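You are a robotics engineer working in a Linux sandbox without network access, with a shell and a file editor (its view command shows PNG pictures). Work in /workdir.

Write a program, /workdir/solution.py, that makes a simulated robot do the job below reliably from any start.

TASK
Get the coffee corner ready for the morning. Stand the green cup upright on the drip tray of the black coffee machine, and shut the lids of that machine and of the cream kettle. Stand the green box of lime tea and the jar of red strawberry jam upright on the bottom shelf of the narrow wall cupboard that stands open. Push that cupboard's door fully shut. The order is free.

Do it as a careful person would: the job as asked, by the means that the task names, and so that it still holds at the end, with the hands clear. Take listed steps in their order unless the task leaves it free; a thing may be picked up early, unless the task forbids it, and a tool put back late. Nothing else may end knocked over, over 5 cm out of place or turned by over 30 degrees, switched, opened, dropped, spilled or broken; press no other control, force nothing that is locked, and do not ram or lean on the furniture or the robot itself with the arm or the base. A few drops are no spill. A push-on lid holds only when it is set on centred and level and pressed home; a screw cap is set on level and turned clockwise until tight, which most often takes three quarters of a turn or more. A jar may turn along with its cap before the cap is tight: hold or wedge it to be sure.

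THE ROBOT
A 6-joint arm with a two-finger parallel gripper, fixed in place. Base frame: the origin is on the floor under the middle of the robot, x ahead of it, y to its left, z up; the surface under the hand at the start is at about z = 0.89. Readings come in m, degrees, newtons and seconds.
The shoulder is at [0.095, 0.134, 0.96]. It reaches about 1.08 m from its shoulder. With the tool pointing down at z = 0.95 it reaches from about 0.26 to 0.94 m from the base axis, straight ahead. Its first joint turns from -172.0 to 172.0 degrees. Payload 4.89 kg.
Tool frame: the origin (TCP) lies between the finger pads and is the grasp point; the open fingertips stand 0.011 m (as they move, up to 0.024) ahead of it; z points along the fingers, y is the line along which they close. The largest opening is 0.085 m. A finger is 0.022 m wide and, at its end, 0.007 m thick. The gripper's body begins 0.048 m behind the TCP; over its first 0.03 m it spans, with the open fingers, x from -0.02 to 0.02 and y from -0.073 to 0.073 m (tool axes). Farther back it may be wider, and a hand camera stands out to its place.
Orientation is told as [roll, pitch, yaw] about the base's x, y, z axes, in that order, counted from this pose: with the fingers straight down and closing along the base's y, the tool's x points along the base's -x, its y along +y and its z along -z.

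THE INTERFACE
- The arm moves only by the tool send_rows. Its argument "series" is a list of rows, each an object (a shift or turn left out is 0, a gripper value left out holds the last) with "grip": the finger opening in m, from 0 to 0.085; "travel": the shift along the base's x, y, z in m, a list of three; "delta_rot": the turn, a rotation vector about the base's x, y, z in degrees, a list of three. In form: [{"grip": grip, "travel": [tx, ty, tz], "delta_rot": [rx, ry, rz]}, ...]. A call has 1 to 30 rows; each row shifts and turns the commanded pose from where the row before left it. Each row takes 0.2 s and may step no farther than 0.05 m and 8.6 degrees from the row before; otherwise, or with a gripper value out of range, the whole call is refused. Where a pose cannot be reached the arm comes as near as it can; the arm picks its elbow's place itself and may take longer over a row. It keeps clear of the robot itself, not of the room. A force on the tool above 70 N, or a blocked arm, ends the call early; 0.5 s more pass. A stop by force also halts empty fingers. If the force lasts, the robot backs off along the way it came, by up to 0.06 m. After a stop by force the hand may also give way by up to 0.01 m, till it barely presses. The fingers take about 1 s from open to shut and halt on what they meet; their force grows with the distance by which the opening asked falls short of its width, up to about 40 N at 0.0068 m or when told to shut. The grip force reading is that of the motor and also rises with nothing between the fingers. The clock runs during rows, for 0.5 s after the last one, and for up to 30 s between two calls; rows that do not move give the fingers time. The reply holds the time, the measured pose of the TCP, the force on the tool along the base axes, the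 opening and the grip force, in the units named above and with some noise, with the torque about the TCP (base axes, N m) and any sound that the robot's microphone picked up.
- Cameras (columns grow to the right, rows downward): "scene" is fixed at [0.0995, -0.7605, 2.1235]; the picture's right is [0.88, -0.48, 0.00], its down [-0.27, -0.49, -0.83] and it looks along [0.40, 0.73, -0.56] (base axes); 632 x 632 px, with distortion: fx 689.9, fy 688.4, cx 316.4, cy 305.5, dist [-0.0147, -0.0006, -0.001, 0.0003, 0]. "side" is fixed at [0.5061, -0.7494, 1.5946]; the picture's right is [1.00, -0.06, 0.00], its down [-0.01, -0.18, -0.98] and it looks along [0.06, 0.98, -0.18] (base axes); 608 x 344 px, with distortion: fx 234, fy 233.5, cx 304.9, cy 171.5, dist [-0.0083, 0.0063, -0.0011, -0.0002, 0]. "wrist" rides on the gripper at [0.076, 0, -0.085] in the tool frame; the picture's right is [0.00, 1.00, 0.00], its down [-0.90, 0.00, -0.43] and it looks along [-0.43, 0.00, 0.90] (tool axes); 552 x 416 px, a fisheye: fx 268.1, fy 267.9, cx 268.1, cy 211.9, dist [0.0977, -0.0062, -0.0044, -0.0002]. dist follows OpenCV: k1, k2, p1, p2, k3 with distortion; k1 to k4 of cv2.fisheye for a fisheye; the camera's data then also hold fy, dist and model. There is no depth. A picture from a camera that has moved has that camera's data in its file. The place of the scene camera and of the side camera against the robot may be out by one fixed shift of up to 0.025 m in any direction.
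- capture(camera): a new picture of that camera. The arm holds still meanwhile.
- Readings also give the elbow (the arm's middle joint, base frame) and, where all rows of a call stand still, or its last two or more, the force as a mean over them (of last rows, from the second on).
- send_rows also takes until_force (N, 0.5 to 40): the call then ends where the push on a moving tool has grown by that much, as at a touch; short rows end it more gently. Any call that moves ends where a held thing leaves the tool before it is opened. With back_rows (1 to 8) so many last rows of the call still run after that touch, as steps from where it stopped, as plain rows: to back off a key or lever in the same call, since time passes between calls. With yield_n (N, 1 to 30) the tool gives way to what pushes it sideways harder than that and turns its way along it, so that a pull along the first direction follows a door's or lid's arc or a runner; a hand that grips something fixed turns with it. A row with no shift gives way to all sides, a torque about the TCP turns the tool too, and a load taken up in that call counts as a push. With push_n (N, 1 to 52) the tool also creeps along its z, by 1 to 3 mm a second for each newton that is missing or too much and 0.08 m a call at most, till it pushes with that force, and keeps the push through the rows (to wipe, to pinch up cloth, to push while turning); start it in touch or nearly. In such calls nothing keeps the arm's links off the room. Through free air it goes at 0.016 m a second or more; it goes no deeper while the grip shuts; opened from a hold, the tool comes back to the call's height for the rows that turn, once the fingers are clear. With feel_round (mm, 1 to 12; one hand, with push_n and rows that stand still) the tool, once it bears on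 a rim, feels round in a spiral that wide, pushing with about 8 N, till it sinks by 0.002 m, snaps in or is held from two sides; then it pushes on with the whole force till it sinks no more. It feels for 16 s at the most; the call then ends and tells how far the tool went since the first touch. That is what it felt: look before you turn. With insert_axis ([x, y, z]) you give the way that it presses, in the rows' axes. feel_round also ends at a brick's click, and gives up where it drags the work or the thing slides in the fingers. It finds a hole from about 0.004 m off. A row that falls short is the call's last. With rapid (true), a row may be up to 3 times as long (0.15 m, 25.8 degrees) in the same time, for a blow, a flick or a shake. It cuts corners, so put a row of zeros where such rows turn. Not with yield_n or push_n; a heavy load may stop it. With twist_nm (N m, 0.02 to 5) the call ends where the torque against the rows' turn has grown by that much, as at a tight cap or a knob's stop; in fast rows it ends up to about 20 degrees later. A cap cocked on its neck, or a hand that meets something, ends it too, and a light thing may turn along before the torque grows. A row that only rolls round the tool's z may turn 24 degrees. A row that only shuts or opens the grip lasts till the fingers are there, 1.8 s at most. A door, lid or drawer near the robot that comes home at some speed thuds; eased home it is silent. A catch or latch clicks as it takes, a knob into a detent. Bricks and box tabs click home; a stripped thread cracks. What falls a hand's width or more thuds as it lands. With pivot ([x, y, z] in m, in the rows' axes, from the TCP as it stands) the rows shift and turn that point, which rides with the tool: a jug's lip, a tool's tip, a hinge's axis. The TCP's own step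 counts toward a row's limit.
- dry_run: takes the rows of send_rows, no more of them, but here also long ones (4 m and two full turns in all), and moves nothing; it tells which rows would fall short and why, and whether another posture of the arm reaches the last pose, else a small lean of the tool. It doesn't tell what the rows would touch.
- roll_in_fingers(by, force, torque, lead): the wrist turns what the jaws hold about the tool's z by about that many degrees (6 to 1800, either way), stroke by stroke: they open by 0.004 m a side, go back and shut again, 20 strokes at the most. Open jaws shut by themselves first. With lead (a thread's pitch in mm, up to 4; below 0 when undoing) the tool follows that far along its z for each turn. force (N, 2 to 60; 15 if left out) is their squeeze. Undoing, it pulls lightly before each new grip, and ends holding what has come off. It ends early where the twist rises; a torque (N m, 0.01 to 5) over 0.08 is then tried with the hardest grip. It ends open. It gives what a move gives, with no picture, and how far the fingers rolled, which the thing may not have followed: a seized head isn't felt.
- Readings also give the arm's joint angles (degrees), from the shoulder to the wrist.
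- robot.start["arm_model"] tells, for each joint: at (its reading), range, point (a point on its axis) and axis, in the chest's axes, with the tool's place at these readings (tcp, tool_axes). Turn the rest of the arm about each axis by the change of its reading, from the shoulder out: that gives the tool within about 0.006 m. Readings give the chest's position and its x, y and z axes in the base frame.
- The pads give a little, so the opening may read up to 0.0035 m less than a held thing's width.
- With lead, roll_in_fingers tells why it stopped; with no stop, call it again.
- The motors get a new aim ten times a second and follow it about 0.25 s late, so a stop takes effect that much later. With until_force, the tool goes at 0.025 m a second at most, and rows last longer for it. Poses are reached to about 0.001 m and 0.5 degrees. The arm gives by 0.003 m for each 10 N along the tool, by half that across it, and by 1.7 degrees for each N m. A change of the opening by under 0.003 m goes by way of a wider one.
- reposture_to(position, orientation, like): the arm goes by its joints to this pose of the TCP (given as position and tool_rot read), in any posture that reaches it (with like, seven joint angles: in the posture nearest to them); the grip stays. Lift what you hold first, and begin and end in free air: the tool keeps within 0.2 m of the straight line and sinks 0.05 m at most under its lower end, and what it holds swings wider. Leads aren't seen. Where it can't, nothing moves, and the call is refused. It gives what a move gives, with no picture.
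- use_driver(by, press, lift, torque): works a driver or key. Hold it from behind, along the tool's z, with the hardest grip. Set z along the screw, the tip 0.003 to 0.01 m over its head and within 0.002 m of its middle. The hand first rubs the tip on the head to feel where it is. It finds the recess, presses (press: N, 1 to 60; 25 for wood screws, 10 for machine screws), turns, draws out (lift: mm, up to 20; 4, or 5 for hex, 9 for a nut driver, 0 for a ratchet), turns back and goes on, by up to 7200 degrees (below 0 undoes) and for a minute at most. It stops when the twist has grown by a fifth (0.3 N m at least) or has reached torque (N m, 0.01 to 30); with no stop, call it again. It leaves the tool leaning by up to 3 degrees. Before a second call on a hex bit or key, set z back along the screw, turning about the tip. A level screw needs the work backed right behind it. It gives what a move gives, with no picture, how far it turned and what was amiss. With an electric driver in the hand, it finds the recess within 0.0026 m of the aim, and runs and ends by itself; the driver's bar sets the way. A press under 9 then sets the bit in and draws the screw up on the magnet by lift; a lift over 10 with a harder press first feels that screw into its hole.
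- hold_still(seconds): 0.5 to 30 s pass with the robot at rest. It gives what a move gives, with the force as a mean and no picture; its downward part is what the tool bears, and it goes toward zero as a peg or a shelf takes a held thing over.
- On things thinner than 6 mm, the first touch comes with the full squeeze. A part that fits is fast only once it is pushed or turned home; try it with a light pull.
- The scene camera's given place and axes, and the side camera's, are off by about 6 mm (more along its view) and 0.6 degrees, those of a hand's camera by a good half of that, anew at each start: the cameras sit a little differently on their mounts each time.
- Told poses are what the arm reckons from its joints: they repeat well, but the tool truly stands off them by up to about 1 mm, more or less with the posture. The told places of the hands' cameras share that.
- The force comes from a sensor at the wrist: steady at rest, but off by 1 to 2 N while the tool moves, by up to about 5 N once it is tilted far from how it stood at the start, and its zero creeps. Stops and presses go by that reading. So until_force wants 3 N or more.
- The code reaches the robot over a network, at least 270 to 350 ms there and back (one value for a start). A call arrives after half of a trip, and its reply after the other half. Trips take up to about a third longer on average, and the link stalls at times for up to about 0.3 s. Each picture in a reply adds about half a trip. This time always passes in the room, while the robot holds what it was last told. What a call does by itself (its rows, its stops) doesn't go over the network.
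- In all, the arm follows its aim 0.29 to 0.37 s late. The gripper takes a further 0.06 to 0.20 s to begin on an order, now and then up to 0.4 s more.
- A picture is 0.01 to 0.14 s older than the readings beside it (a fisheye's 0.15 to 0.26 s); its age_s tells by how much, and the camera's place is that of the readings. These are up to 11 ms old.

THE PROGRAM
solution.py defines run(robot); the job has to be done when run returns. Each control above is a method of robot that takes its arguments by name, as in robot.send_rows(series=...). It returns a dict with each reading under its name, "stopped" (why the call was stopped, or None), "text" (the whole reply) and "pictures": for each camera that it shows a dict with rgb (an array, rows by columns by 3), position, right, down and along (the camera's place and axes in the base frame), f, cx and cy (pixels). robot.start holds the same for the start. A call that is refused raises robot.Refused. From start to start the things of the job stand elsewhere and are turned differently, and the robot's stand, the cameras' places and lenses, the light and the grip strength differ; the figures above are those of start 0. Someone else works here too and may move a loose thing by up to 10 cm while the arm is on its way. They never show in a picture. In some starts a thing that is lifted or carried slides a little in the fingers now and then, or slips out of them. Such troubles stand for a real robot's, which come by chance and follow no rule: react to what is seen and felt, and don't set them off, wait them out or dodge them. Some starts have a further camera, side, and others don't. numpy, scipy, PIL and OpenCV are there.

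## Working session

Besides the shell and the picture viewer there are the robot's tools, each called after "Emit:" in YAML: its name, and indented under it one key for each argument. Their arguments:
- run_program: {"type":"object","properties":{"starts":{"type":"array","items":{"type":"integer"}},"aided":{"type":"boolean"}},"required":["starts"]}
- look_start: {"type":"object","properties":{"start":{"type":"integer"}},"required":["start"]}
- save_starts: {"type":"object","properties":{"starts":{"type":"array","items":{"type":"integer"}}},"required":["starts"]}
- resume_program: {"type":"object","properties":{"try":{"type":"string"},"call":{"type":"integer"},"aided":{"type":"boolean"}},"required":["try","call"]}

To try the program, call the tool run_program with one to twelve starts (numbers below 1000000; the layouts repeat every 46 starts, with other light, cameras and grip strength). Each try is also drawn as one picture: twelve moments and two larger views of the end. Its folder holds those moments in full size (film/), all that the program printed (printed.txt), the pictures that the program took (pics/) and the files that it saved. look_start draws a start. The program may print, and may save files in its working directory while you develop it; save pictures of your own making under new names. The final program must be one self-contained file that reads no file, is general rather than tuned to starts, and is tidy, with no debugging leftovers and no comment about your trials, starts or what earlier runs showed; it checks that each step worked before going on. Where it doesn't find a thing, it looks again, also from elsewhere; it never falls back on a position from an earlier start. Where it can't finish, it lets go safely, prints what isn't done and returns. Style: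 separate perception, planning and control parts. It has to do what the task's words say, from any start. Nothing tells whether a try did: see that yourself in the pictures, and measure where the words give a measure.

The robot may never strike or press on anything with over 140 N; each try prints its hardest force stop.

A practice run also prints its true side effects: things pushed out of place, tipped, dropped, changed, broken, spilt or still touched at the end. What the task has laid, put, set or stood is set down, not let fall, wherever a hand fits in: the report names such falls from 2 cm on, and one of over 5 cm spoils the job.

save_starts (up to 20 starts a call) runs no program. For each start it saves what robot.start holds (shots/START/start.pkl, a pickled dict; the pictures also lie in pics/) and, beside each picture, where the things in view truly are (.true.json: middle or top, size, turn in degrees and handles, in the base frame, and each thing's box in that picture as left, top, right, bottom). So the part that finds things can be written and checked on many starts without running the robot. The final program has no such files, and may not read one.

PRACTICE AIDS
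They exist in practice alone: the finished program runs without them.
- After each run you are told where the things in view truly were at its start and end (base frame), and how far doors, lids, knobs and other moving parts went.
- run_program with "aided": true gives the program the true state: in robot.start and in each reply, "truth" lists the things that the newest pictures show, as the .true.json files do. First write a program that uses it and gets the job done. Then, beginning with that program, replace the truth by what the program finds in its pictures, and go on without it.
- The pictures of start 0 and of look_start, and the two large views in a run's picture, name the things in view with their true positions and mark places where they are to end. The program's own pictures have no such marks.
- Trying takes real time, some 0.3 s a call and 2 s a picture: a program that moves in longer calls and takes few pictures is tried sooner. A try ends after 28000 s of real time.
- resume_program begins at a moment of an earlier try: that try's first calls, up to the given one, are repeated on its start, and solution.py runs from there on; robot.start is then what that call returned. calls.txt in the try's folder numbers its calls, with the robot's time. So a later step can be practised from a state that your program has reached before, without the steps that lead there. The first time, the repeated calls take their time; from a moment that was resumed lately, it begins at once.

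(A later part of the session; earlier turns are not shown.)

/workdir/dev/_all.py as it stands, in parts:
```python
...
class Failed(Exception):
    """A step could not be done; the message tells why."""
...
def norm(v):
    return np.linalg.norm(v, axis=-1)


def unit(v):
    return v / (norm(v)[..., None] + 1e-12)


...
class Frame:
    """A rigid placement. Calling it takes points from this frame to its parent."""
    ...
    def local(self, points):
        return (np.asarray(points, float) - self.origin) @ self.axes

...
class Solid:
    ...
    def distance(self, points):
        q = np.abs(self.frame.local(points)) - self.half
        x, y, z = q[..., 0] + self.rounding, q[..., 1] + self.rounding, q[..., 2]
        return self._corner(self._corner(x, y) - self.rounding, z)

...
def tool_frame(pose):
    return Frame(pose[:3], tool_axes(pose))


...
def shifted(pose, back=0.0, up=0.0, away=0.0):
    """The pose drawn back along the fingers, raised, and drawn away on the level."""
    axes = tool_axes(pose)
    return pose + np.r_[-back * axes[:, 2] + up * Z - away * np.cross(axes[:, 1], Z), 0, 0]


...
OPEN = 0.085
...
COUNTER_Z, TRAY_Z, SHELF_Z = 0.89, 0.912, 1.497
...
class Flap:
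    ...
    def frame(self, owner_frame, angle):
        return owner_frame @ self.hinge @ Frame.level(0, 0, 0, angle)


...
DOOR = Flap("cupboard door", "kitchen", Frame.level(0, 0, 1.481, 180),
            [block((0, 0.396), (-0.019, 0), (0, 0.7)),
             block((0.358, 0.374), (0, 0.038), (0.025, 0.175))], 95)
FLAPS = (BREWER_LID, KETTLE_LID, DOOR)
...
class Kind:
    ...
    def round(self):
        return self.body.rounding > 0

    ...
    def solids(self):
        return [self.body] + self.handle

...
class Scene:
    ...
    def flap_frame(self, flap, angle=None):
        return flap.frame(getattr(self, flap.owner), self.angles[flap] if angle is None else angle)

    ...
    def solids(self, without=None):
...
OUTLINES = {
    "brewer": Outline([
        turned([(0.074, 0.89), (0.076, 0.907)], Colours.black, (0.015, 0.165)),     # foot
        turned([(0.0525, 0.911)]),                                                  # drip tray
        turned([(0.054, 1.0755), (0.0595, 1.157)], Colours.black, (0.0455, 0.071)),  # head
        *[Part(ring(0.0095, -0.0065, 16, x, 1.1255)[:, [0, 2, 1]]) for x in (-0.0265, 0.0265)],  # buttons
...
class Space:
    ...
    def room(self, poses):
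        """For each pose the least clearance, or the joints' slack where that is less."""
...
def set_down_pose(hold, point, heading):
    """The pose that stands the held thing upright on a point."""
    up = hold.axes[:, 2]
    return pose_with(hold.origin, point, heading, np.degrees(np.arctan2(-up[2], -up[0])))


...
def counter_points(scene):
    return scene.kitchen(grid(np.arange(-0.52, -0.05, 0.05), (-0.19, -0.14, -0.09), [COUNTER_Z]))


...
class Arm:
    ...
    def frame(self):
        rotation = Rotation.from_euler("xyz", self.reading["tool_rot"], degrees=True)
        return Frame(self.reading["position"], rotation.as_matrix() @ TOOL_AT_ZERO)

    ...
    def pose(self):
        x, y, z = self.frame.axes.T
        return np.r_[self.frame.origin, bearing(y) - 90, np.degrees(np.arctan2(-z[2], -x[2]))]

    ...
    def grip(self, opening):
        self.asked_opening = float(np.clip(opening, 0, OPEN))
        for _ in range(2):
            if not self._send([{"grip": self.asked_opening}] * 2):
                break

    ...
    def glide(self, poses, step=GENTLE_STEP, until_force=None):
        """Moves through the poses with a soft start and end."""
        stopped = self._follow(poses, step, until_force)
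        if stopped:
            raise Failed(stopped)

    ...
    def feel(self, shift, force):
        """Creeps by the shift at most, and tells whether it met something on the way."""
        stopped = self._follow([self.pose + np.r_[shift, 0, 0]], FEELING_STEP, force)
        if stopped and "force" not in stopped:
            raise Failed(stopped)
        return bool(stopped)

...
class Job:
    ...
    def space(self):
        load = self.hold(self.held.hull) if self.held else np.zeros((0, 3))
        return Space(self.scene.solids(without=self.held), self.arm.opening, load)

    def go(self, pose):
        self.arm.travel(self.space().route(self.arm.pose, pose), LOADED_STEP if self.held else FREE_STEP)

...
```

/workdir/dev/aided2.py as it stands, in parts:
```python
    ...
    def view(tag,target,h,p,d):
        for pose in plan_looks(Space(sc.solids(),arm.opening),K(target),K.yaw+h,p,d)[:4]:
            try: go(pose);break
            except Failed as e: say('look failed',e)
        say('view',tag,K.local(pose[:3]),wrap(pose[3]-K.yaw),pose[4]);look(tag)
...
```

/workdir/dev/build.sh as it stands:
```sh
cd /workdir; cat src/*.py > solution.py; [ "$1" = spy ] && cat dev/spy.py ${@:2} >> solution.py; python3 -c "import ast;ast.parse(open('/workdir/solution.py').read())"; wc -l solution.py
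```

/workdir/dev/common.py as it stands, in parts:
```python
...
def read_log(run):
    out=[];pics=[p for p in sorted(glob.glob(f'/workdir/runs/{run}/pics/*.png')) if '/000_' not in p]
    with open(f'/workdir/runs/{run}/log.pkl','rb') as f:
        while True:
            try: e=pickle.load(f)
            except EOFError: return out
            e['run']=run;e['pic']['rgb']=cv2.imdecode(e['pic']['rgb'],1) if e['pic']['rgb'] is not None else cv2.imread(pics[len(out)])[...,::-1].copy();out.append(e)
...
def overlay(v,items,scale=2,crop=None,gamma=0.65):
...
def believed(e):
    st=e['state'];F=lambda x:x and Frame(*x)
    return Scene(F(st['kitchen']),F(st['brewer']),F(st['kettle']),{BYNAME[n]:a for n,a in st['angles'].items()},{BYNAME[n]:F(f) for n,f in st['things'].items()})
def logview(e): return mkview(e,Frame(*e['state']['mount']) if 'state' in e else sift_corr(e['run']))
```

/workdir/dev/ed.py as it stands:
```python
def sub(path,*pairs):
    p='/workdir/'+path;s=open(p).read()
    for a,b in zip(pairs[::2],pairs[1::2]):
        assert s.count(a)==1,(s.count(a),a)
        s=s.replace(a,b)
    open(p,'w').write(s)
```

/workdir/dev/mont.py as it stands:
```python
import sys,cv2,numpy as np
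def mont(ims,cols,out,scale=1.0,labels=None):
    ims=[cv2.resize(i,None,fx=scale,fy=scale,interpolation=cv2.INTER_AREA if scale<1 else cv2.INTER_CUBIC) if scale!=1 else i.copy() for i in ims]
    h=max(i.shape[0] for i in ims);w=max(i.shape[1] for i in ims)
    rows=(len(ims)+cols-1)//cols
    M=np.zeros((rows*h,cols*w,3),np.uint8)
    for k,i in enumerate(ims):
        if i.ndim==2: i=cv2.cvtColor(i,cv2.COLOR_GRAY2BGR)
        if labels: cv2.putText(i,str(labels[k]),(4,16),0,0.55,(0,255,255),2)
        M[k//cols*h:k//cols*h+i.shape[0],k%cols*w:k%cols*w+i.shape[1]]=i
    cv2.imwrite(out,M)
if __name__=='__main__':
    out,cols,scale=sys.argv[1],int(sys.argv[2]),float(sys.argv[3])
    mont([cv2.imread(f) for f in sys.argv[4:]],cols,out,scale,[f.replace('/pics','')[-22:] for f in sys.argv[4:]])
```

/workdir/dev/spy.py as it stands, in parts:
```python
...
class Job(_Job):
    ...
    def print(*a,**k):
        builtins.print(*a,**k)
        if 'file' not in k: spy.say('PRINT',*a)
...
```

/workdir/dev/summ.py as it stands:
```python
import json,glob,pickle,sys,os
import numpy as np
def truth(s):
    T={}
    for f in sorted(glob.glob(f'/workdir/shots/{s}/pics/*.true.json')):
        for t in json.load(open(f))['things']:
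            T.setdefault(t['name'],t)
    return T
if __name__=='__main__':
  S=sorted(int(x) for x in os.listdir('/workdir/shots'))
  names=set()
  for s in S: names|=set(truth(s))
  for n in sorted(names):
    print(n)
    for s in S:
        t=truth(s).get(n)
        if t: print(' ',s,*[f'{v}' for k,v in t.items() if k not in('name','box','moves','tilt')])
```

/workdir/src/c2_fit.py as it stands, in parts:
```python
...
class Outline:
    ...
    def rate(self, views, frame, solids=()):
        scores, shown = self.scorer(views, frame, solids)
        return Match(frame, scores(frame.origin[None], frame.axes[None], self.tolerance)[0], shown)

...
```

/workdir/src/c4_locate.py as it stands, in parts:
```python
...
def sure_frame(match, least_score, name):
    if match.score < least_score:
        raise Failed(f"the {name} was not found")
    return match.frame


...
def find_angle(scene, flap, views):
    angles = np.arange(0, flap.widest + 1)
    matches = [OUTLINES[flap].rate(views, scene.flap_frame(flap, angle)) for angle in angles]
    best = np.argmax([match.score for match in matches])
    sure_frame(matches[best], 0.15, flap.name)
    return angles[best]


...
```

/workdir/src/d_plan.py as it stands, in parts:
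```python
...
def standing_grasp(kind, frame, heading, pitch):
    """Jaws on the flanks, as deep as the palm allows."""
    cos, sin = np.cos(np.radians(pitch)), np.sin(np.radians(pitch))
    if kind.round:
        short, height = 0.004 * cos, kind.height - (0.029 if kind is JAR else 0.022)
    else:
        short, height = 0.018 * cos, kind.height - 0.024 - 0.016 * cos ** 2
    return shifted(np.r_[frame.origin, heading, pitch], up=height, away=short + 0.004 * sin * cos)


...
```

```bash
cd /workdir; cat src/c2_fit.py; cat > dev/t_door.py <<'E'
from common import *
ims=[];labs=[]
run='027_start184';L=read_log(run)
for e in L:
    if e['n'] in (157,167):
        v=logview(e);sc=believed(e)
        ms=[OUTLINES[DOOR].rate([v],sc.flap_frame(DOOR,a)) for a in range(0,96)]
        print(e['n'],' '.join(f'{a}:{m.score:.2f}/{m.shown:.2f}' for a,m in enumerate(ms) if a<6 or m.score>0.15))
        ims.append(overlay(v,[(OUTLINES[DOOR],sc.flap_frame(DOOR,a)) for a in (0,30)],1.4));labs.append(str(e['n']))
mont(ims,2,'/tmp/m.png',1.0,labs)
E
python3 dev/t_door.py
```

```text
# ---- Fitting outlines to pictures ----------------------------------------------------

@dataclass
class Part:
    """A convex cloud of points, seen by its silhouette, or else a line through its points.
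    The tone lies inside the silhouette, or to the right of the line."""
    points: np.ndarray
    tone: object = None
    cloud: bool = True

    def trace(self, eye, spacing, opaque=()):
        """Points of the outline that the eye sees past the opaque solids, and its direction at them."""
        corners = self.points
        if self.cloud:
            rays = unit(corners - eye)
            ahead = unit(rays.mean(0))
            right = unit(np.cross(ahead, (0.3, 0.5, 0.8)))
            flat = rays @ np.c_[right, np.cross(ahead, right)] / np.maximum(rays @ ahead, 0.05)[:, None]
            rim = cv2.convexHull(flat.astype(np.float32) * 1000, returnPoints=False)[:, 0]
            corners = corners[np.r_[rim, rim[0]]]
        lengths = np.r_[0, np.cumsum(norm(np.diff(corners, axis=0)))]
        marks = np.arange(spacing / 2, lengths[-1], spacing)
        sides = np.searchsorted(lengths, marks) - 1
        directions = unit(np.diff(corners, axis=0))[sides]
        points = corners[sides] + (marks - lengths[sides])[:, None] * directions
        seen = in_sight(points, eye, opaque, 0.001)
        return points[seen], directions[seen]


def line(*points, tone=None):
    return Part(np.array(points, float), tone, cloud=False)


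def turned(profile, tone=None, ys=(0,)):
    """A round part from pairs of radius and height; with two places along y it is oblong."""
    return Part(np.vstack([ring(radius, z, 36, y=y) for radius, z in profile for y in ys]), tone)


@dataclass
class Match:
    frame: Frame
    score: float        # how well the outline lies on borders, from about 0 to 1
    shown: float        # the share of the outline that the best view shows

    @property
    def merit(self):
        return self.score * self.shown ** 0.7


def offset_frames(frame, offsets, pivot):
    """Origins and axes of the frame after rows of (shift, rotation vector) in the pivot's axes."""
    turns = Rotation.from_rotvec(offsets[:, 3:] @ pivot.axes.T, degrees=True).as_matrix()
    return pivot(offsets[:, :3]) + dot(turns, (frame.origin - pivot.origin)[..., None, :]), turns @ frame.axes


def offset_frame(frame, offset, pivot):
    origins, axes = offset_frames(frame, offset[None], pivot)
    return Frame(origins[0], axes[0])


def square(width, step, axes=np.eye(3)):
    """Shifts that cover a level square."""
    return grid(*[np.arange(step - width, width, 2 * step) / 2] * 2, [0]) @ axes.T


@dataclass
class Marks:
    """Points of an outline to be looked for in a view, and its direction at them."""
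    view: View
    tone: object
    points: np.ndarray
    directions: np.ndarray

    def on_border(self, origins, axes, tolerance):
        """For each placement, how well each point lies on a border that runs its way."""
        view, turned_axes = self.view, axes.swapaxes(1, 2)
        points = origins[:, None] + self.points @ turned_axes
        pixels = view.project(points)
        x, y = np.moveaxis(unit(view.project(points + 1e-4 * self.directions @ turned_axes) - pixels), -1, 0)
        reach = tolerance * view.focal[0] / np.median(norm(points[len(points) // 2] - view.frame.origin))
        blur = 2.0 ** np.clip(np.round(np.log2(reach + 0.1)), 0, 3)
        edges = dot(view.sample(view.borders(None, blur), pixels), np.stack([y * y - x * x, -2 * x * y], -1))
        edges = np.clip(edges, -0.5, 1)
        if self.tone is None:
            return edges
        return 0.4 * edges + 0.6 * dot(view.sample(view.borders(self.tone, blur), pixels), np.stack([-y, x], -1))


@dataclass
class Outline:
    """What a thing looks like, and the means to find its frame in views. The skin is a cloud of
    points on its flanks; those that face the camera must show its tone. Opaque solids hide its far side."""
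    parts: list
    spacing: float
    skin: Part = None
    opaque: tuple = ()
    tolerance: float = 0.002

    def scorer(self, views, frame, solids=None):
        """A function that scores placements near the frame, and the share of the outline that counts:
        with solids, only what they leave in sight."""
        marks, flanks, shown = [], [], 0.0
        for view in views:
            eye = frame.local(view.frame.origin)
            traces = [part.trace(eye, self.spacing, self.opaque) for part in self.parts]
            points, directions = map(np.vstack, zip(*traces))
            tones = np.repeat([part.tone for part in self.parts], [len(trace[0]) for trace in traces])
            keep = np.ones(len(points), bool) if solids is None else view.shows(frame(points), solids)
            shown = max(shown, keep.sum() / max(len(keep), 1))
            for tone in dict.fromkeys(tones[keep]):
                marks.append(Marks(view, tone, points[keep & (tones == tone)], directions[keep & (tones == tone)]))
            if self.skin:
                facing = dot(unit(self.skin.points * (1, 1, 0)), unit(eye - self.skin.points))
                flanks += [(view, self.skin.points[facing > 0.65 * facing.max()])] * int(facing.max() > 0.3)

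        def scores(origins, axes, tolerance):
            total = sum((group.on_border(origins, axes, tolerance).sum(1) for group in marks), np.zeros(len(origins)))
            for view, points in flanks:
                pixels = view.project(origins[:, None] + points @ axes.swapaxes(1, 2))
                total *= 0.2 + 0.8 * ramp(view.sample(view.tone(self.skin.tone), pixels).mean(1), 0.05, 0.4)
            return total / max(sum(len(group.points) for group in marks), 1)

        return scores, shown

    def rate(self, views, frame, solids=()):
        scores, shown = self.scorer(views, frame, solids)
        return Match(frame, scores(frame.origin[None], frame.axes[None], self.tolerance)[0], shown)

    def fit(self, views, frame, spread, solids=(), pivot=None, pull=0.0):
        """The best frame near a given one. Random offsets, at first with the given spread of
        shifts and turns in the pivot's axes, are narrowed down on those that score best.
        The pull is the score that an offset as large as the spread has to gain."""
        random, freedoms = np.random.default_rng(0), np.count_nonzero(spread)
        corners = np.vstack([part.points[::5] for part in self.parts])
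        pivot = pivot or Frame(frame(corners.mean(0)))
        mean, scatter, best = np.zeros(6), np.diag(spread), frame
        for step in range(6 + 2 * freedoms):
            if step % 3 == 0:
                scores, _ = self.scorer(views, best, solids)
            offsets = mean + random.standard_normal((30 + 25 * freedoms, len(scatter))) @ scatter
            origins, axes = offset_frames(frame, offsets, pivot)
            tolerance = 0.5 * norm((origins[:, None] + corners @ axes.swapaxes(1, 2)).std(0)).mean()
            costs = pull * norm(offsets / np.maximum(spread, 1e-9)) ** 2 - scores(origins, axes, tolerance)
            chosen = offsets[np.argsort(costs)[:len(offsets) // 6]]
            scatter, mean = (chosen - (mean + chosen.mean(0)) / 2) / np.sqrt(0.8 * len(chosen)), chosen.mean(0)
            best = offset_frame(frame, mean, pivot)
        return self.rate(views, best, solids)

    def search(self, views, frames, shifts, turn_spread, solids=(), count=4):
        """The best few matches, best first, among the frames moved by each of a grid of level shifts."""
        step = norm(shifts[1] - shifts[0])
        size = norm(np.vstack([part.points for part in self.parts]).std(0))
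        rated, found = [], []
        for frame in frames:
            scores = self.scorer(views, frame)[0](frame.origin + shifts, frame.axes[None], step / 2)
            rated.append((scores.max(), Frame(frame.origin + shifts[np.argmax(scores)], frame.axes)))
        for _, frame in sorted(rated, key=lambda pair: -pair[0]):
            apart = [norm(frame.origin - other.origin) + size * norm(frame.axes - other.axes).max() for other in found]
            if len(found) < count and min(apart, default=1) > 2 * step:
                found.append(frame)
        spread = (0.6 * step, 0.6 * step, 0, 0, 0, turn_spread)
        return sorted((self.fit(views, frame, spread, solids) for frame in found), key=lambda match: -match.score)


157 0:0.26/0.87 1:0.25/0.86 2:0.26/0.85 3:0.22/0.84 4:0.19/0.84 5:0.18/0.83 6:0.15/0.83 12:0.15/0.79 13:0.15/0.78 28:0.17/0.77 29:0.18/0.77 30:0.26/0.68 31:0.17/0.68
167 0:0.28/0.86 1:0.26/0.86 2:0.27/0.84 3:0.24/0.83 4:0.21/0.83 5:0.19/0.83 6:0.16/0.82 27:0.15/0.76 28:0.17/0.76 29:0.19/0.76 30:0.28/0.67 31:0.17/0.67
```

View /tmp/m.png

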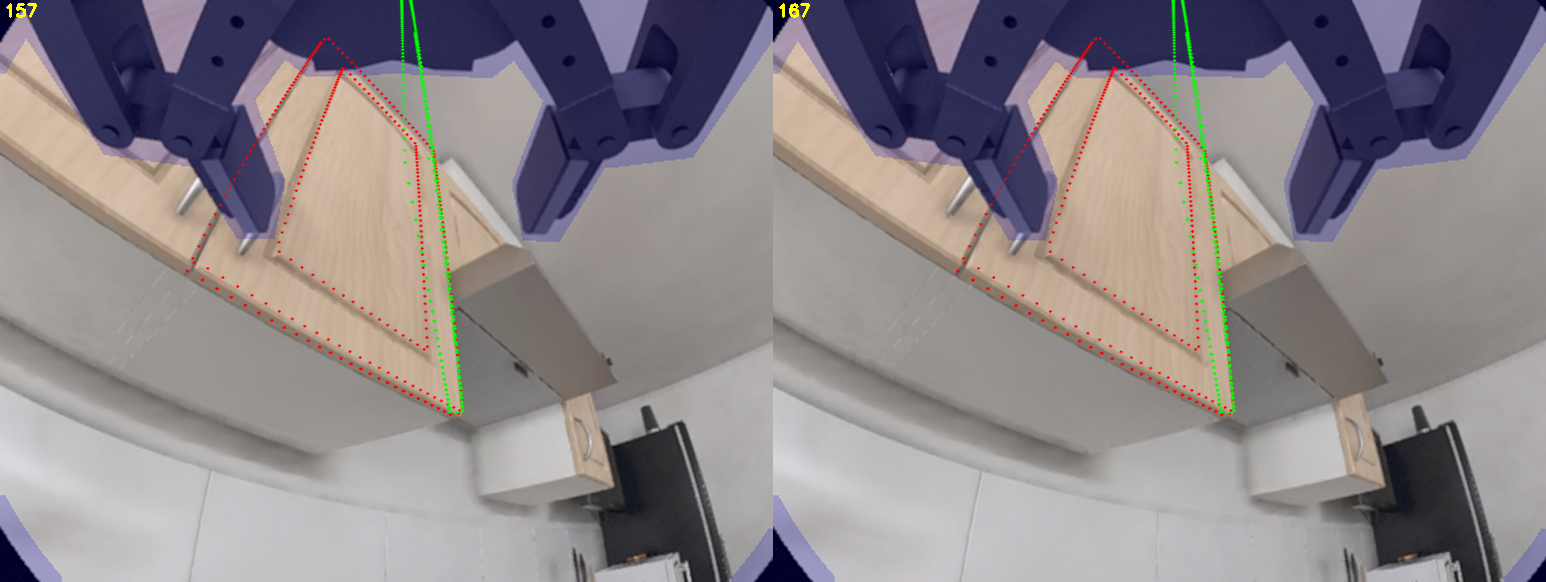

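```bash
cd /workdir; cat > dev/t_door2.py <<'E'
from common import *
for d in sorted(glob.glob('/workdir/runs/01[012]_*')+glob.glob('/workdir/runs/027_*')):
    run=os.path.basename(d);L=read_log(run);out=[]
    E=[e for e in L if e['tag'].startswith('shut>inspect')][-2:]
    for e in E:
        v=logview(e);sc=believed(e);t=[t['now'] for t in e['truth'] if t['name']=='narrow wall cupboard door']
        s=np.array([OUTLINES[DOOR].rate([v],sc.flap_frame(DOOR,a)).score for a in range(0,96)]);b=s.argmax();s2=s.copy();s2[max(b-5,0):b+6]=0
        out.append(f'true {t} best {b}:{s[b]:.2f} next {s2.argmax()}:{s2.max():.2f}')
    m=Frame(*e['state']['mount'])
    print(run,' | '.join(out),(m.origin*1000).round(1),Rotation.from_matrix(m.axes).as_rotvec(degrees=True).round(2))
E
python3 dev/t_door2.py; grep NOTICE runs/027_start184/calls.log | cut -c1-170 | head -30
```

```text
010_start100 true [22.2] best 22:0.41 next 30:0.31 | true [-0.0] best 0:0.45 next 30:0.27 [-0.9  0.5 -0.8] [-0.04 -0.21  0.25]
010_start102 true [22.2] best 22:0.42 next 30:0.28 | true [-0.0] best 0:0.38 next 30:0.25 [-1.7  1.4  0.7] [-0.26  0.18 -0.06]
010_start105 true [22.2] best 22:0.38 next 29:0.21 | true [-0.0] best 0:0.38 next 6:0.18 [-1.1  2.1  1. ] [-0.38 -0.45  0.31]
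010_start107 true [22.2] best 22:0.39 next 29:0.22 | true [-0.0] best 0:0.40 next 29:0.19 [ 0.3  1.6 -4.2] [0.25 0.11 0.2 ]
010_start109 true [22.3] best 22:0.37 next 29:0.21 | true [-0.0] best 0:0.39 next 29:0.20 [ 1.1  0.6 -6.4] [0.16 0.03 0.16]
010_start93 true [22.1] best 22:0.38 next 30:0.27 | true [-0.0] best 0:0.45 next 30:0.23 [-2.7 -2.  -6.1] [-0.19 -0.12  0.26]
010_start95 true [22.1] best 22:0.38 next 13:0.19 | true [-0.0] best 0:0.42 next 6:0.19 [-6.  -1.5 -0.7] [ 0.04  0.12 -0.12]
010_start96 true [22.4] best 22:0.31 next 29:0.27 | true [-0.0] best 0:0.41 next 29:0.21 [-1.7 -1.4  3.1] [-0.36  0.    0.04]
010_start97 true [22.4] best 23:0.31 next 29:0.19 | true [-0.0] best 0:0.32 next 6:0.16 [ 0.7 -0.6 -1.3] [-0.46 -0.09  0.08]
010_start99 true [22.3] best 22:0.33 next 28:0.19 | true [-0.0] best 0:0.36 next 6:0.17 [3.1 1.  8.2] [-0.28 -0.06 -0.2 ]
011_start156 true [22.1] best 22:0.39 next 29:0.27 | true [-0.0] best 0:0.40 next 29:0.22 [-3.1  2.2 -2.2] [ 0.19  0.04 -0.16]
011_start159 true [22.4] best 22:0.33 next 29:0.19 | true [-0.0] best 0:0.39 next 6:0.15 [ 1.  -4.2 -5.7] [ 0.1  -0.2   0.17]
011_start160 true [22.4] best 22:0.32 next 29:0.29 | true [-0.0] best 0:0.43 next 29:0.25 [ 2.3 -1.3  0.2] [-0.33 -0.29 -0.05]
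011_start161 true [22.0] best 22:0.37 next 29:0.17 | true [-0.0] best 0:0.40 next 6:0.19 [-1.5 -2.3  1.6] [-0.12 -0.08  0.06]
011_start162 true [22.6] best 22:0.30 next 28:0.23 | true [-0.0] best 0:0.40 next 28:0.17 [1.5 1.  0.1] [-0.69 -0.03  0.06]
011_start163 true [22.2] best 22:0.40 next 30:0.26 | true [-0.0] best 0:0.40 next 30:0.24 [ 1.8 -0.2 -4.4] [-0.07  0.13  0.05]
011_start164 true [22.4] best 22:0.36 next 29:0.25 | true [-0.0] best 0:0.41 next 29:0.21 [-2.3  2.5  6.4] [-0.32 -0.01 -0.17]
011_start99 true [22.3] best 22:0.34 next 15:0.18 | true [-0.0] best 0:0.36 next 6:0.17 [3.2 1.2 8.1] [-0.27 -0.08 -0.2 ]
012_start140 true [22.4] best 22:0.37 next 29:0.28 | true [-0.0] best 0:0.43 next 30:0.24 [-2.4  2.1 -2.3] [ 0.11 -0.18  0.14]
012_start149 true [22.5] best 22:0.34 next 29:0.18 | true [-0.0] best 0:0.38 next 6:0.15 [2.4 0.8 3.1] [-0.26 -0.05  0.27]
012_start150 true [22.3] best 22:0.35 next 29:0.22 | true [-0.0] best 0:0.43 next 29:0.21 [-4.   0.5  7.9] [0.25 0.01 0.62]
012_start154 true [22.5] best 22:0.32 next 29:0.28 | true [-0.0] best 0:0.41 next 29:0.24 [1.5 0.4 2.5] [ 0.23  0.28 -0.01]
012_start165 true [22.2] best 22:0.37 next 29:0.24 | true [-0.0] best 0:0.43 next 29:0.24 [-2.4  1.2 -0.3] [-0.49  0.39 -0.21]
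012_start166 true [22.4] best 22:0.33 next 29:0.29 | true [-0.0] best 0:0.40 next 29:0.25 [ 1.8  0.2 -0.3] [-0.07  0.06  0.2 ]
012_start167 true [22.4] best 22:0.37 next 30:0.22 | true [-0.0] best 0:0.39 next 30:0.20 [ 0.1 -0.5 11.3] [ 0.07  0.32 -0.1 ]
012_start169 true [22.5] best 22:0.33 next 29:0.29 | true [-0.0] best 0:0.43 next 29:0.26 [ 1.4  0.1 -0.6] [-0.43  0.01 -0.01]
012_start170 true [22.4] best 22:0.34 next 16:0.19 | true [-0.0] best 0:0.43 next 24:0.21 [-0.3 -2.2  2.2] [-0.45 -0.33  0.05]
012_start171 true [22.6] best 22:0.32 next 29:0.32 | true [-0.0] best 0:0.40 next 29:0.27 [ 2.1  1.5 -6.7] [-0.01 -0.73  0.11]
027_start184 true [-0.0] best 30:0.26 next 0:0.26 | true [-0.0] best 0:0.28 next 30:0.28 [-0.3  1.9 -3.7] [-0.43  0.12 -0.34]
027_start185 true [22.4] best 22:0.34 next 29:0.30 | true [-0.0] best 0:0.39 next 29:0.23 [ 4.  -1.1 -9.4] [-0.09  0.19 -0.01]
027_start186 true [22.3] best 22:0.34 next 29:0.30 | true [-0.0] best 0:0.42 next 29:0.27 [1.4 1.8 0.9] [ 0.2   0.24 -0.1 ]
027_start189 true [22.4] best 22:0.36 next 28:0.23 | true [-0.0] best 0:0.40 next 6:0.17 [-2.1 -1.6 -0.8] [-0.56  0.02  0.14]
027_start192 true [22.3] best 22:0.41 next 30:0.27 | true [-0.0] best 0:0.42 next 30:0.24 [-2.1 -1.6 -0.1] [-0.05  0.32  0.46]
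027_start196 true [22.3] best 22:0.37 next 29:0.27 | true [-0.0] best 0:0.41 next 29:0.24 [ 0.5 -1.8  4.5] [-0.44 -0.28 -0.04]
027_start200 true [22.3] best 22:0.34 next 29:0.28 | true [-0.0] best 0:0.40 next 29:0.25 [-0.7 -3.6 -0.4] [-0.02  0.02 -0.36]
027_start213 true [22.4] best 22:0.41 next 30:0.24 | true [-0.0] best 0:0.42 next 30:0.22 [-2.8  0.4 -0.4] [-0.26  0.57  0.07]
   NOTICE box [-0.227 -0.232  0.89 ] y37 e1/0d | jar [-0.355 -0.121  0.89 ] y45 e1 | cup [-0.474 -0.049  0.89 ] y-99 e3/-1d 7.1s
   NOTICE box [-0.227 -0.231  0.89 ] y37 e1/0d | jar [-0.355 -0.12   0.89 ] y45 e1 | cup [-0.473 -0.05   0.89 ] y-95 e1/3d 2.4s
   NOTICE box [-0.227 -0.231  0.89 ] y37 e1/0d | jar [-0.355 -0.12   0.89 ] y45 e1 | cup [-0.473 -0.048  0.89 ] y-95 e1/3d 0.7s
   NOTICE box [-0.227 -0.231  0.89 ] y37 e1/0d | jar [-0.355 -0.12   0.89 ] y45 e1 | cup [-0.474 -0.048  0.89 ] y-95 e3/3d 0.8s
   NOTICE box [-0.226 -0.231  0.89 ] y37 e0/0d | jar [-0.355 -0.12   0.89 ] y45 e0 | cup [-0.473 -0.049  0.89 ] y-95 e1/3d 3.2s
   NOTICE box [-0.226 -0.231  0.89 ] y35 e1/-2d | jar [-0.357 -0.122  0.89 ] y45 e3 | cup [-0.471 -0.052  0.89 ] y-95 e3/3d 3.3s
   NOTICE box [-0.224 -0.23   0.89 ] y35 e3/-2d | jar [-0.358 -0.122  0.89 ] y45 e4 | cup [-0.471 -0.051  0.89 ] y-95 e2/3d 2.5s
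   NOTICE box [-0.223 -0.23   0.89 ] y35 e3/-2d | jar [-0.354 -0.119  0.89 ] y45 e2 | cup [-0.47  -0.049  0.89 ] y-95 e2/3d 3.3s
   NOTICE box [-0.222 -0.23   0.89 ] y37 e4/-0d | jar [-0.35  -0.115  0.89 ] y45 e7 | cup [-0.47  -0.049  0.89 ] y-95 e2/3d 2.9s
   NOTICE box [-0.222 -0.23   0.89 ] y37 e4/-0d | jar [-0.145  0.091  1.497] y72 e6 | cup [-0.47  -0.049  0.89 ] y-95 e2/3d 0.9s
   NOTICE box [-0.227 -0.231  0.89 ] y38 e0/1d | jar [-0.145  0.091  1.497] y72 e6 | cup [-0.473 -0.049  0.89 ] y-95 e1/3d 2.3s
   NOTICE box [-0.227 -0.234  0.89 ] y37 e3/0d | jar [-0.145  0.091  1.497] y72 e6 | cup [-0.471 -0.051  0.89 ] y-99 e2/-1d 2.0s
   NOTICE box [-0.227 -0.234  0.89 ] y37 e3/0d | jar [-0.145  0.091  1.497] y72 e6 | cup [-0.471 -0.051  0.89 ] y-99 e1/-1d 0.9s
   NOTICE box [-0.227 -0.234  0.89 ] y37 e3/0d | jar [-0.145  0.091  1.497] y72 e6 | cup [-0.47  -0.051  0.89 ] y-99 e2/-1d 0.6s
   NOTICE box [-0.227 -0.234  0.89 ] y37 e3/0d | jar [-0.145  0.091  1.497] y72 e6 | cup [-0.469 -0.052  0.89 ] y-99 e3/-1d 0.9s
   NOTICE box [-0.227 -0.234  0.89 ] y37 e3/0d | jar [-0.145  0.091  1.497] y72 e6 | cup [-0.299  0.024  0.912] y-10 e5/-0d 0.9s
   NOTICE box [-0.227 -0.232  0.89 ] y37 e1/0d | jar [-0.145  0.091  1.497] y72 e6 | cup [-0.299  0.024  0.912] y-10 e5/-0d 1.9s
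   NOTICE box [-0.227 -0.231  0.89 ] y37 e1/0d | jar [-0.145  0.091  1.497] y72 e6 | cup [-0.299  0.024  0.912] y-10 e5/-0d 1.3s
   NOTICE box [-0.227 -0.231  0.89 ] y37 e1/-0d | jar [-0.145  0.091  1.497] y72 e6 | cup [-0.299  0.024  0.912] y-10 e5/-0d 1.3s
   NOTICE box [-0.226 -0.231  0.89 ] y37 e1/-0d | jar [-0.145  0.091  1.497] y72 e6 | cup [-0.299  0.024  0.912] y-10 e5/-0d 1.2s
   NOTICE box [-0.226 -0.23   0.89 ] y37 e1/-0d | jar [-0.145  0.091  1.497] y72 e6 | cup [-0.299  0.024  0.912] y-10 e5/-0d 2.0s
   NOTICE box [-0.221 -0.19   0.89 ] y30 e1/0d | jar [-0.145  0.091  1.497] y72 e6 | cup [-0.299  0.024  0.912] y-10 e5/-0d 1.4s
   NOTICE box [-0.222 -0.189  0.89 ] y30 e2/-0d | jar [-0.145  0.091  1.497] y72 e6 | cup [-0.299  0.024  0.912] y-10 e5/-0d 1.6s
   NOTICE box [-0.221 -0.19   0.89 ] y30 e1/-0d | jar [-0.145  0.091  1.497] y72 e6 | cup [-0.299  0.024  0.912] y-10 e5/-0d 1.8s
   NOTICE box [-0.221 -0.19   0.89 ] y29 e1/-1d | jar [-0.145  0.091  1.497] y72 e6 | cup [-0.299  0.024  0.912] y-10 e5/-0d 1.6s
   NOTICE box [-0.22  -0.189  0.89 ] y30 e2/-0d | jar [-0.145  0.091  1.497] y72 e6 | cup [-0.299  0.024  0.912] y-10 e5/-0d 1.6s
   NOTICE box [-0.219 -0.189  0.89 ] y30 e3/-0d | jar [-0.145  0.091  1.497] y72 e6 | cup [-0.299  0.024  0.912] y-10 e5/-0d 1.8s
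   NOTICE box [-0.286  0.095  1.497] y90 e5/-1d | jar [-0.145  0.091  1.497] y72 e6 | cup [-0.299  0.024  0.912] y-10 e5/-0d 1.2s
   NOTICE box [-0.286  0.095  1.497] y90 e5/-1d | jar [-0.145  0.091  1.497] y72 e6 | cup [-0.299  0.024  0.912] y-10 e5/-0d 0.3s
   NOTICE box [-0.286  0.095  1.497] y90 e5/-1d | jar [-0.145  0.091  1.497] y72 e6 | cup [-0.299  0.024  0.912] y-10 e5/-0d 0.4s
```

```bash
cd /workdir/dev; python3 - <<'E'
from ed import sub
sub('src/d_plan.py','''    """Jaws on the flanks, as deep as the palm allows."""''','''    """Jaws on the flanks, as deep as the palm and the knuckles allow."""''',
'''        short, height = 0.004 * cos, kind.height''','''        short, height = 0.004 * (1 + sin), kind.height''',
'''        short, height = 0.018 * cos, kind.height - 0.024 - 0.016 * cos ** 2
    return shifted(np.r_[frame.origin, heading, pitch], up=height, away=short + 0.004 * sin * cos)''',
'''        short, height = 0.016 + 0.023 * sin, kind.height - 0.024 - 0.016 * cos ** 4
    return shifted(np.r_[frame.origin, heading, pitch], up=height, away=short * cos)''')
sub('src/c4_locate.py','''    angles = np.arange(0, flap.widest + 1)
    matches = [OUTLINES[flap].rate(views, scene.flap_frame(flap, angle)) for angle in angles]
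    best = np.argmax([match.score for match in matches])
    sure_frame(matches[best], 0.15, flap.name)
    return angles[best]
''','''    """The flap's angle. Seen edge-on it looks like any straight edge, so such a match counts less."""
    angles = np.arange(0, flap.widest + 1)
    matches = [OUTLINES[flap].rate(views, scene.flap_frame(flap, angle)) for angle in angles]
    slants = [max(abs(unit(match.frame.local(view.frame.origin))[1]) for view in views) for match in matches]
    best = np.argmax(np.interp(slants, (0.04, 0.09), (0.6, 1)) * [match.score for match in matches])
    sure_frame(matches[best], 0.15, flap.name)
    return angles[best]
''')
E
cd /workdir; python3 dev/common.py; cat > dev/t_door3.py <<'E'
from common import *
N=dict(zip(FLAPS,('coffee brewer lid','kettle lid','narrow wall cupboard door')))
for d in sorted(glob.glob('/workdir/runs/01[012]_*')+glob.glob('/workdir/runs/027_*')):
    run=os.path.basename(d);L=read_log(run);out=[]
    for e in [e for e in L if e['tag'].startswith('shut>inspect')]:
        v=logview(e);sc=believed(e)
        for f in ([DOOR] if e['n']>60 else FLAPS[:2]):
            t=[t['now'] for t in e['truth'] if t['name']==N[f]]
            out.append(f'{t[0]:.0f}/{find_angle(sc,f,[v])}')
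    print(run,*out)
E
python3 dev/t_door3.py; cat dev/t_job.py dev/par.sh
```

```text
010_start100 -0/0 75/73 -0/0 -0/0 22/22 -0/0
010_start102 -0/0 75/75 -0/0 -0/0 22/22 -0/0
010_start105 -0/0 75/74 -0/0 -0/0 22/22 -0/0
010_start107 -0/0 75/73 -0/0 -0/0 22/22 -0/0
010_start109 -0/0 75/74 -0/0 -0/0 22/22 -0/0
010_start93 -0/0 75/74 -0/0 -0/0 22/22 -0/0
010_start95 -0/0 75/74 -0/0 -0/0 22/22 -0/0
010_start96 -0/0 75/76 -0/0 -0/0 22/22 -0/0
010_start97 -0/0 75/75 -0/0 -0/0 22/23 -0/0
010_start99 -0/0 75/75 -0/0 -0/0 22/22 -0/0
011_start156 -0/0 75/76 -0/0 -0/0 22/22 -0/0
011_start159 -0/0 75/75 -0/0 -0/0 22/22 -0/0
011_start160 -0/0 75/74 -0/0 -0/0 22/22 -0/0
011_start161 -0/0 75/74 -0/0 -0/0 22/22 -0/0
011_start162 -0/0 75/72 -0/0 -0/0 23/22 -0/0
011_start163 -0/0 75/75 -0/0 -0/0 22/22 -0/0
011_start164 -0/0 75/74 -0/0 -0/0 22/22 -0/0
011_start99 -0/0 75/75 -0/0 -0/0 22/22 -0/0
012_start140 -0/0 75/75 -0/0 -0/0 22/22 -0/0
012_start149 -0/0 75/75 -0/0 -0/0 22/22 -0/0
012_start150 -0/0 75/75 -0/0 -0/0 22/22 -0/0
012_start154 -0/0 75/75 -0/0 -0/0 22/22 -0/0
012_start165 -0/0 75/71 -0/0 -0/0 22/22 -0/0
012_start166 -0/0 75/74 -0/0 -0/0 22/22 -0/0
012_start167 -0/0 75/78 -0/0 -0/0 22/22 -0/0
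012_start169 -0/0 75/74 -0/0 -0/0 22/22 -0/0
012_start170 -0/0 75/72 -0/0 -0/0 22/22 -0/0
012_start171 -0/0 75/75 -0/0 -0/0 23/22 -0/0
027_start184 -0/0 75/74 -0/0 -0/0 22/22 -0/0 -0/0
027_start185 -0/0 75/74 -0/0 -0/0 22/22 -0/0
027_start186 -0/0 75/74 -0/0 -0/0 22/22 -0/0
027_start189 -0/0 75/71 -0/0 -0/0 22/22 -0/0
027_start192 -0/0 75/72 -0/0 -0/0 22/22 -0/0
027_start196 -0/0 75/73 -0/0 -0/0 22/22 -0/0
027_start200 -0/0 75/74 -0/0 -0/0 22/22 -0/0
027_start213 -0/0 75/73 -0/0 -0/0 22/22 -0/0
from common import *
import io,contextlib
# kinematic run of the real Job with perfect perception. usage: t_job.py half first last
class FakeArm:
    def __init__(s,pose,job): s.pose=pose;s.opening=OPEN;s.job=job;s.length=0;s.least=(1,'')
    frame=property(lambda s:tool_frame(s.pose))
    def holds(s,w): return True
    def grip(s,o): s.opening=0.07 if s.job.held else o
    def grip_gently(s,w): s.opening=w
    def glide(s,poses,step=0,until_force=None):
        c=np.vstack([unwound(s.pose),poses]);c[1:,3]+=unwound(c[1])[3]-c[1,3];way=along(c)
        sol=s.job.true().solids(without=s.job.held)
        g=min((o.distance(p)-r).min() for p,r in solve_arm(way)[2][1:] for o in sol)
        s.least=min(s.least,(g,sys._getframe(1).f_code.co_name));s.length+=norm(np.diff(way,axis=0)*POSE_SCALE).sum();s.pose=way[-1]
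    travel=Arm.travel
    def feel(s,shift,force): s.glide([s.pose+np.r_[shift*(1-(0.009 if force<5 else 0.017)/norm(shift)),0,0]]);return True
class FakeJob(Job):
    def __init__(j,sc,pose):
        R=type('R',(),dict(start={}))();super().__init__(R);j.T=sc;j.arm=FakeArm(pose,j);j.eyes=type('E',(),dict(hand_view=lambda s:None))();j.log=[]
    def true(j): return j.T
    def survey(j):
        j.scene=Scene(j.T.kitchen)
        for look in SURVEY:
            with attempt('survey'): j.view_from(look)
        j.scene=j.T;j.lost=set()
    def notice(j,view,expected=None): pass
    def inspect(j,look,*flaps):
        with attempt('look'): j.view_from(look)
    def has_slid(j,*a): return False
    def move(j,p):
        j.log.append(f"{p.kind.name[-3:]}{'' if p.spot.run_in else '*'} h{wrap(p.grasp[3]-j.T.kitchen.yaw):.0f} p{p.grasp[4]:.0f} r{p.room*1000:.0f}");super().move(p)
def layout(s):
    sc=true_scene(s%34)
    if s<34: return sc
    rng=np.random.default_rng(s);K=sc.kitchen;sc.things={}
    for k in KINDS:
        while True:
            o=true_scene(int(rng.integers(34)));p=o.kitchen.local(o.things[k].origin)+np.r_[rng.normal(0,0.03,2),0]
            f=K@Frame.level(*p,rng.uniform(0,360))
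            if p[1]>-0.268 and min(x.distance(f(k.hull)).min() for x in sc.solids()[2:])>0.025: sc.things[k]=f;break
    return sc
def sim(s,sc=None):
    t=time.time();j=FakeJob(sc or layout(s),np.r_[pickle.load(open(f'/workdir/shots/{s%34}/start.pkl','rb'))['position'],0,90]);b=io.StringIO()
    with contextlib.redirect_stdout(b):
        with attempt('go on'): j.do()
    print(s,' | '.join(j.log),f'arm{j.arm.least[0]*1000:.0f} L{j.arm.length:.0f} {time.time()-t:.0f}s',j.undone() or '',b.getvalue().replace('\n',' ')[:300],flush=True);return j
if __name__=='__main__':
    for s in (range(int(sys.argv[2]),int(sys.argv[3])) if len(sys.argv)==4 else list(map(int,sys.argv[2].split(','))))[int(sys.argv[1])::2]: sim(s)
python3 $1 0 ${@:2} > /tmp/a.txt 2>&1 & sleep 2; python3 $1 1 ${@:2} > /tmp/b.txt 2>&1; wait; cat /tmp/a.txt /tmp/b.txt
```

```bash
cd /workdir; timeout 570 bash dev/par.sh dev/t_job.py 0 34 | cut -c1-200
```

```text
0 jar h35 p27 r15 | cup h-55 p30 r15 | box* h37 p90 r17 | box h30 p30 r17 arm23 L13 8s  
2 jar h75 p21 r25 | cup h-65 p35 r19 | box* h-49 p90 r17 | box h120 p30 r17 arm26 L14 7s  
4 jar h45 p30 r25 | cup h155 p35 r18 | box* h-14 p90 r13 | box h150 p30 r13 arm31 L12 7s  
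6 box h166 p27 r22 | jar h105 p30 r22 | cup h55 p35 r19 arm39 L11 6s  
8 box h101 p27 r19 | jar h75 p30 r11 | cup h-175 p35 r16 arm61 L12 5s  
10 jar h85 p23 r22 | box h8 p24 r24 | cup h155 p35 r18 arm28 L11 6s  
12 box h77 p21 r23 | jar h55 p30 r24 | cup* h65 p90 r19 | cup h-45 p35 r19 arm29 L13 12s  
14 box h101 p21 r27 | jar h100 p30 r24 | cup h-180 p35 r18 arm42 L12 6s  
16 jar h45 p30 r24 | cup h-25 p35 r16 | box* h129 p90 r17 | box h120 p30 r17 arm35 L13 7s  
18 box h73 p21 r23 | jar h105 p25 r22 | cup h-35 p35 r16 arm57 L12 7s  
20 jar h115 p21 r28 | cup h25 p35 r18 | box* h40 p90 r20 | box h30 p30 r20 arm55 L13 7s  
22 box h91 p21 r23 | jar h15 p30 r24 | cup h-45 p35 r16 arm47 L12 7s  
24 jar h95 p21 r35 | box h150 p21 r23 | cup h125 p35 r16 arm45 L12 8s  
26 box h157 p27 r21 | jar h105 p30 r22 | cup h75 p35 r16 arm54 L11 8s  
28 box h83 p18 r24 | jar h95 p21 r23 | cup h125 p35 r18 arm44 L11 6s  
30 jar h105 p21 r25 | cup h125 p35 r18 | box* h-20 p90 r29 | box h0 p24 r29 arm29 L13 5s  
32 box h57 p21 r23 | jar h100 p30 r24 | cup h40 p35 r16 arm55 L12 8s  
1 box h77 p18 r30 | jar h75 p30 r22 | cup h145 p35 r18 arm44 L11 8s  
3 box h16 p24 r19 | jar h50 p30 r22 | cup h-50 p30 r15 arm19 L13 8s  
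5 box h57 p21 r23 | jar h20 p30 r24 | cup h70 p35 r15 arm38 L12 7s  
7 jar h-45 p30 r24 | cup h-55 p35 r18 | box h24 p27 r23 arm36 L13 9s  
9 box h135 p18 r25 | jar h115 p30 r22 | cup h75 p35 r16 arm44 L11 6s  
11 box h157 p30 r17 | jar h105 p25 r23 | cup h165 p35 r18 arm63 L11 7s  
13 box h91 p21 r23 | jar h115 p21 r25 | cup h-65 p40 r14 arm38 L12 8s  
15 box h29 p27 r24 | jar h35 p30 r23 | cup h-35 p30 r14 arm24 L13 10s  
17 jar h15 p30 r24 | box h32 p24 r26 | cup h85 p35 r19 arm26 L12 6s  
19 box h100 p18 r41 | jar h105 p30 r24 | cup h-45 p35 r18 arm47 L13 11s  
21 jar h85 p30 r24 | cup h-155 p40 r12 | box h15 p24 r26 arm26 L11 5s  
23 jar h10 p30 r24 | box h47 p24 r27 | cup h-180 p35 r17 arm27 L13 7s  
25 box h65 p18 r39 | jar h85 p30 r22 | cup h-35 p35 r16 arm61 L12 9s  
27 box h88 p27 r22 | jar h85 p23 r24 | cup h125 p35 r18 arm59 L11 8s  
29 box h158 p27 r17 | jar h95 p21 r11 | cup h-45 p35 r18 arm61 L12 7s  
31 box h89 p18 r25 | jar h75 p30 r24 | cup h145 p35 r18 arm48 L11 6s  
33 box h135 p21 r23 | jar h45 p30 r24 | cup h145 p35 r18 arm35 L11 6s  
```

```bash
cd /workdir; timeout 575 bash dev/par.sh dev/t_job.py 34 134 >/dev/null; cat /tmp/a.txt /tmp/b.txt | wc -l; cat /tmp/a.txt /tmp/b.txt | grep -E "not|Error|r[0-9] |arm[0-9] |arm-" | cut -c1-300
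```

```text
100
91 box h105 p21 r23 | jar h120 p25 r24 | cup h50 p30 r14 | cup h50 p30 r14 arm46 L13 15s  Could not pick up the cup: no free way for the arm. 
```

```bash
cd /workdir; cat > dev/chaos.py <<'E'

_Job2=Job
class Job(_Job2):
    """Practice only: lays one thing on its side, to try the recovery."""
    victim=None
    def line_up(j,spots):
        if j.victim is None:
            j.victim=VICTIMS[int(j.spy.start['pictures']['wrist']['rgb'].sum())%len(VICTIMS)]
        if j.held is j.victim and j.arm.pose[4]<50:
            j.victim=False;k=j.held;sp=j.space();opts=[]
            for pt in counter_points(j.scene):
                for h in range(0,360,30):
                    p=set_down_pose(j.hold,pt,h);p[4]+=80
                    pts=(tool_frame(p)@j.hold)(k.hull);p[:2]+=pt[:2]-pts.mean(0)[:2];p[2]+=COUNTER_Z+0.03-pts[:,2].min()
                    o=min(s.distance((tool_frame(p)@j.hold)(k.hull)).min() for s in j.scene.solids(without=k)[1:])
                    opts.append((min(sp.room(p),0.02)+0.2*min(o,0.07)-0.01*norm((p-j.arm.pose)[:3]),p))
            p=max(opts,key=lambda o:o[0])[1];j.go(p);j.arm.feel(-0.028*Z,4);j.arm.grip(OPEN);j.arm.glide([shifted(j.arm.pose,up=0.08)])
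            raise Failed('CHAOS laid it down')
        return super().line_up(spots)
E
echo "VICTIMS=[BOX]" > /tmp/v.py; bash dev/build.sh spy dev/chaos.py /tmp/v.py
```

```text
1795 solution.py
```

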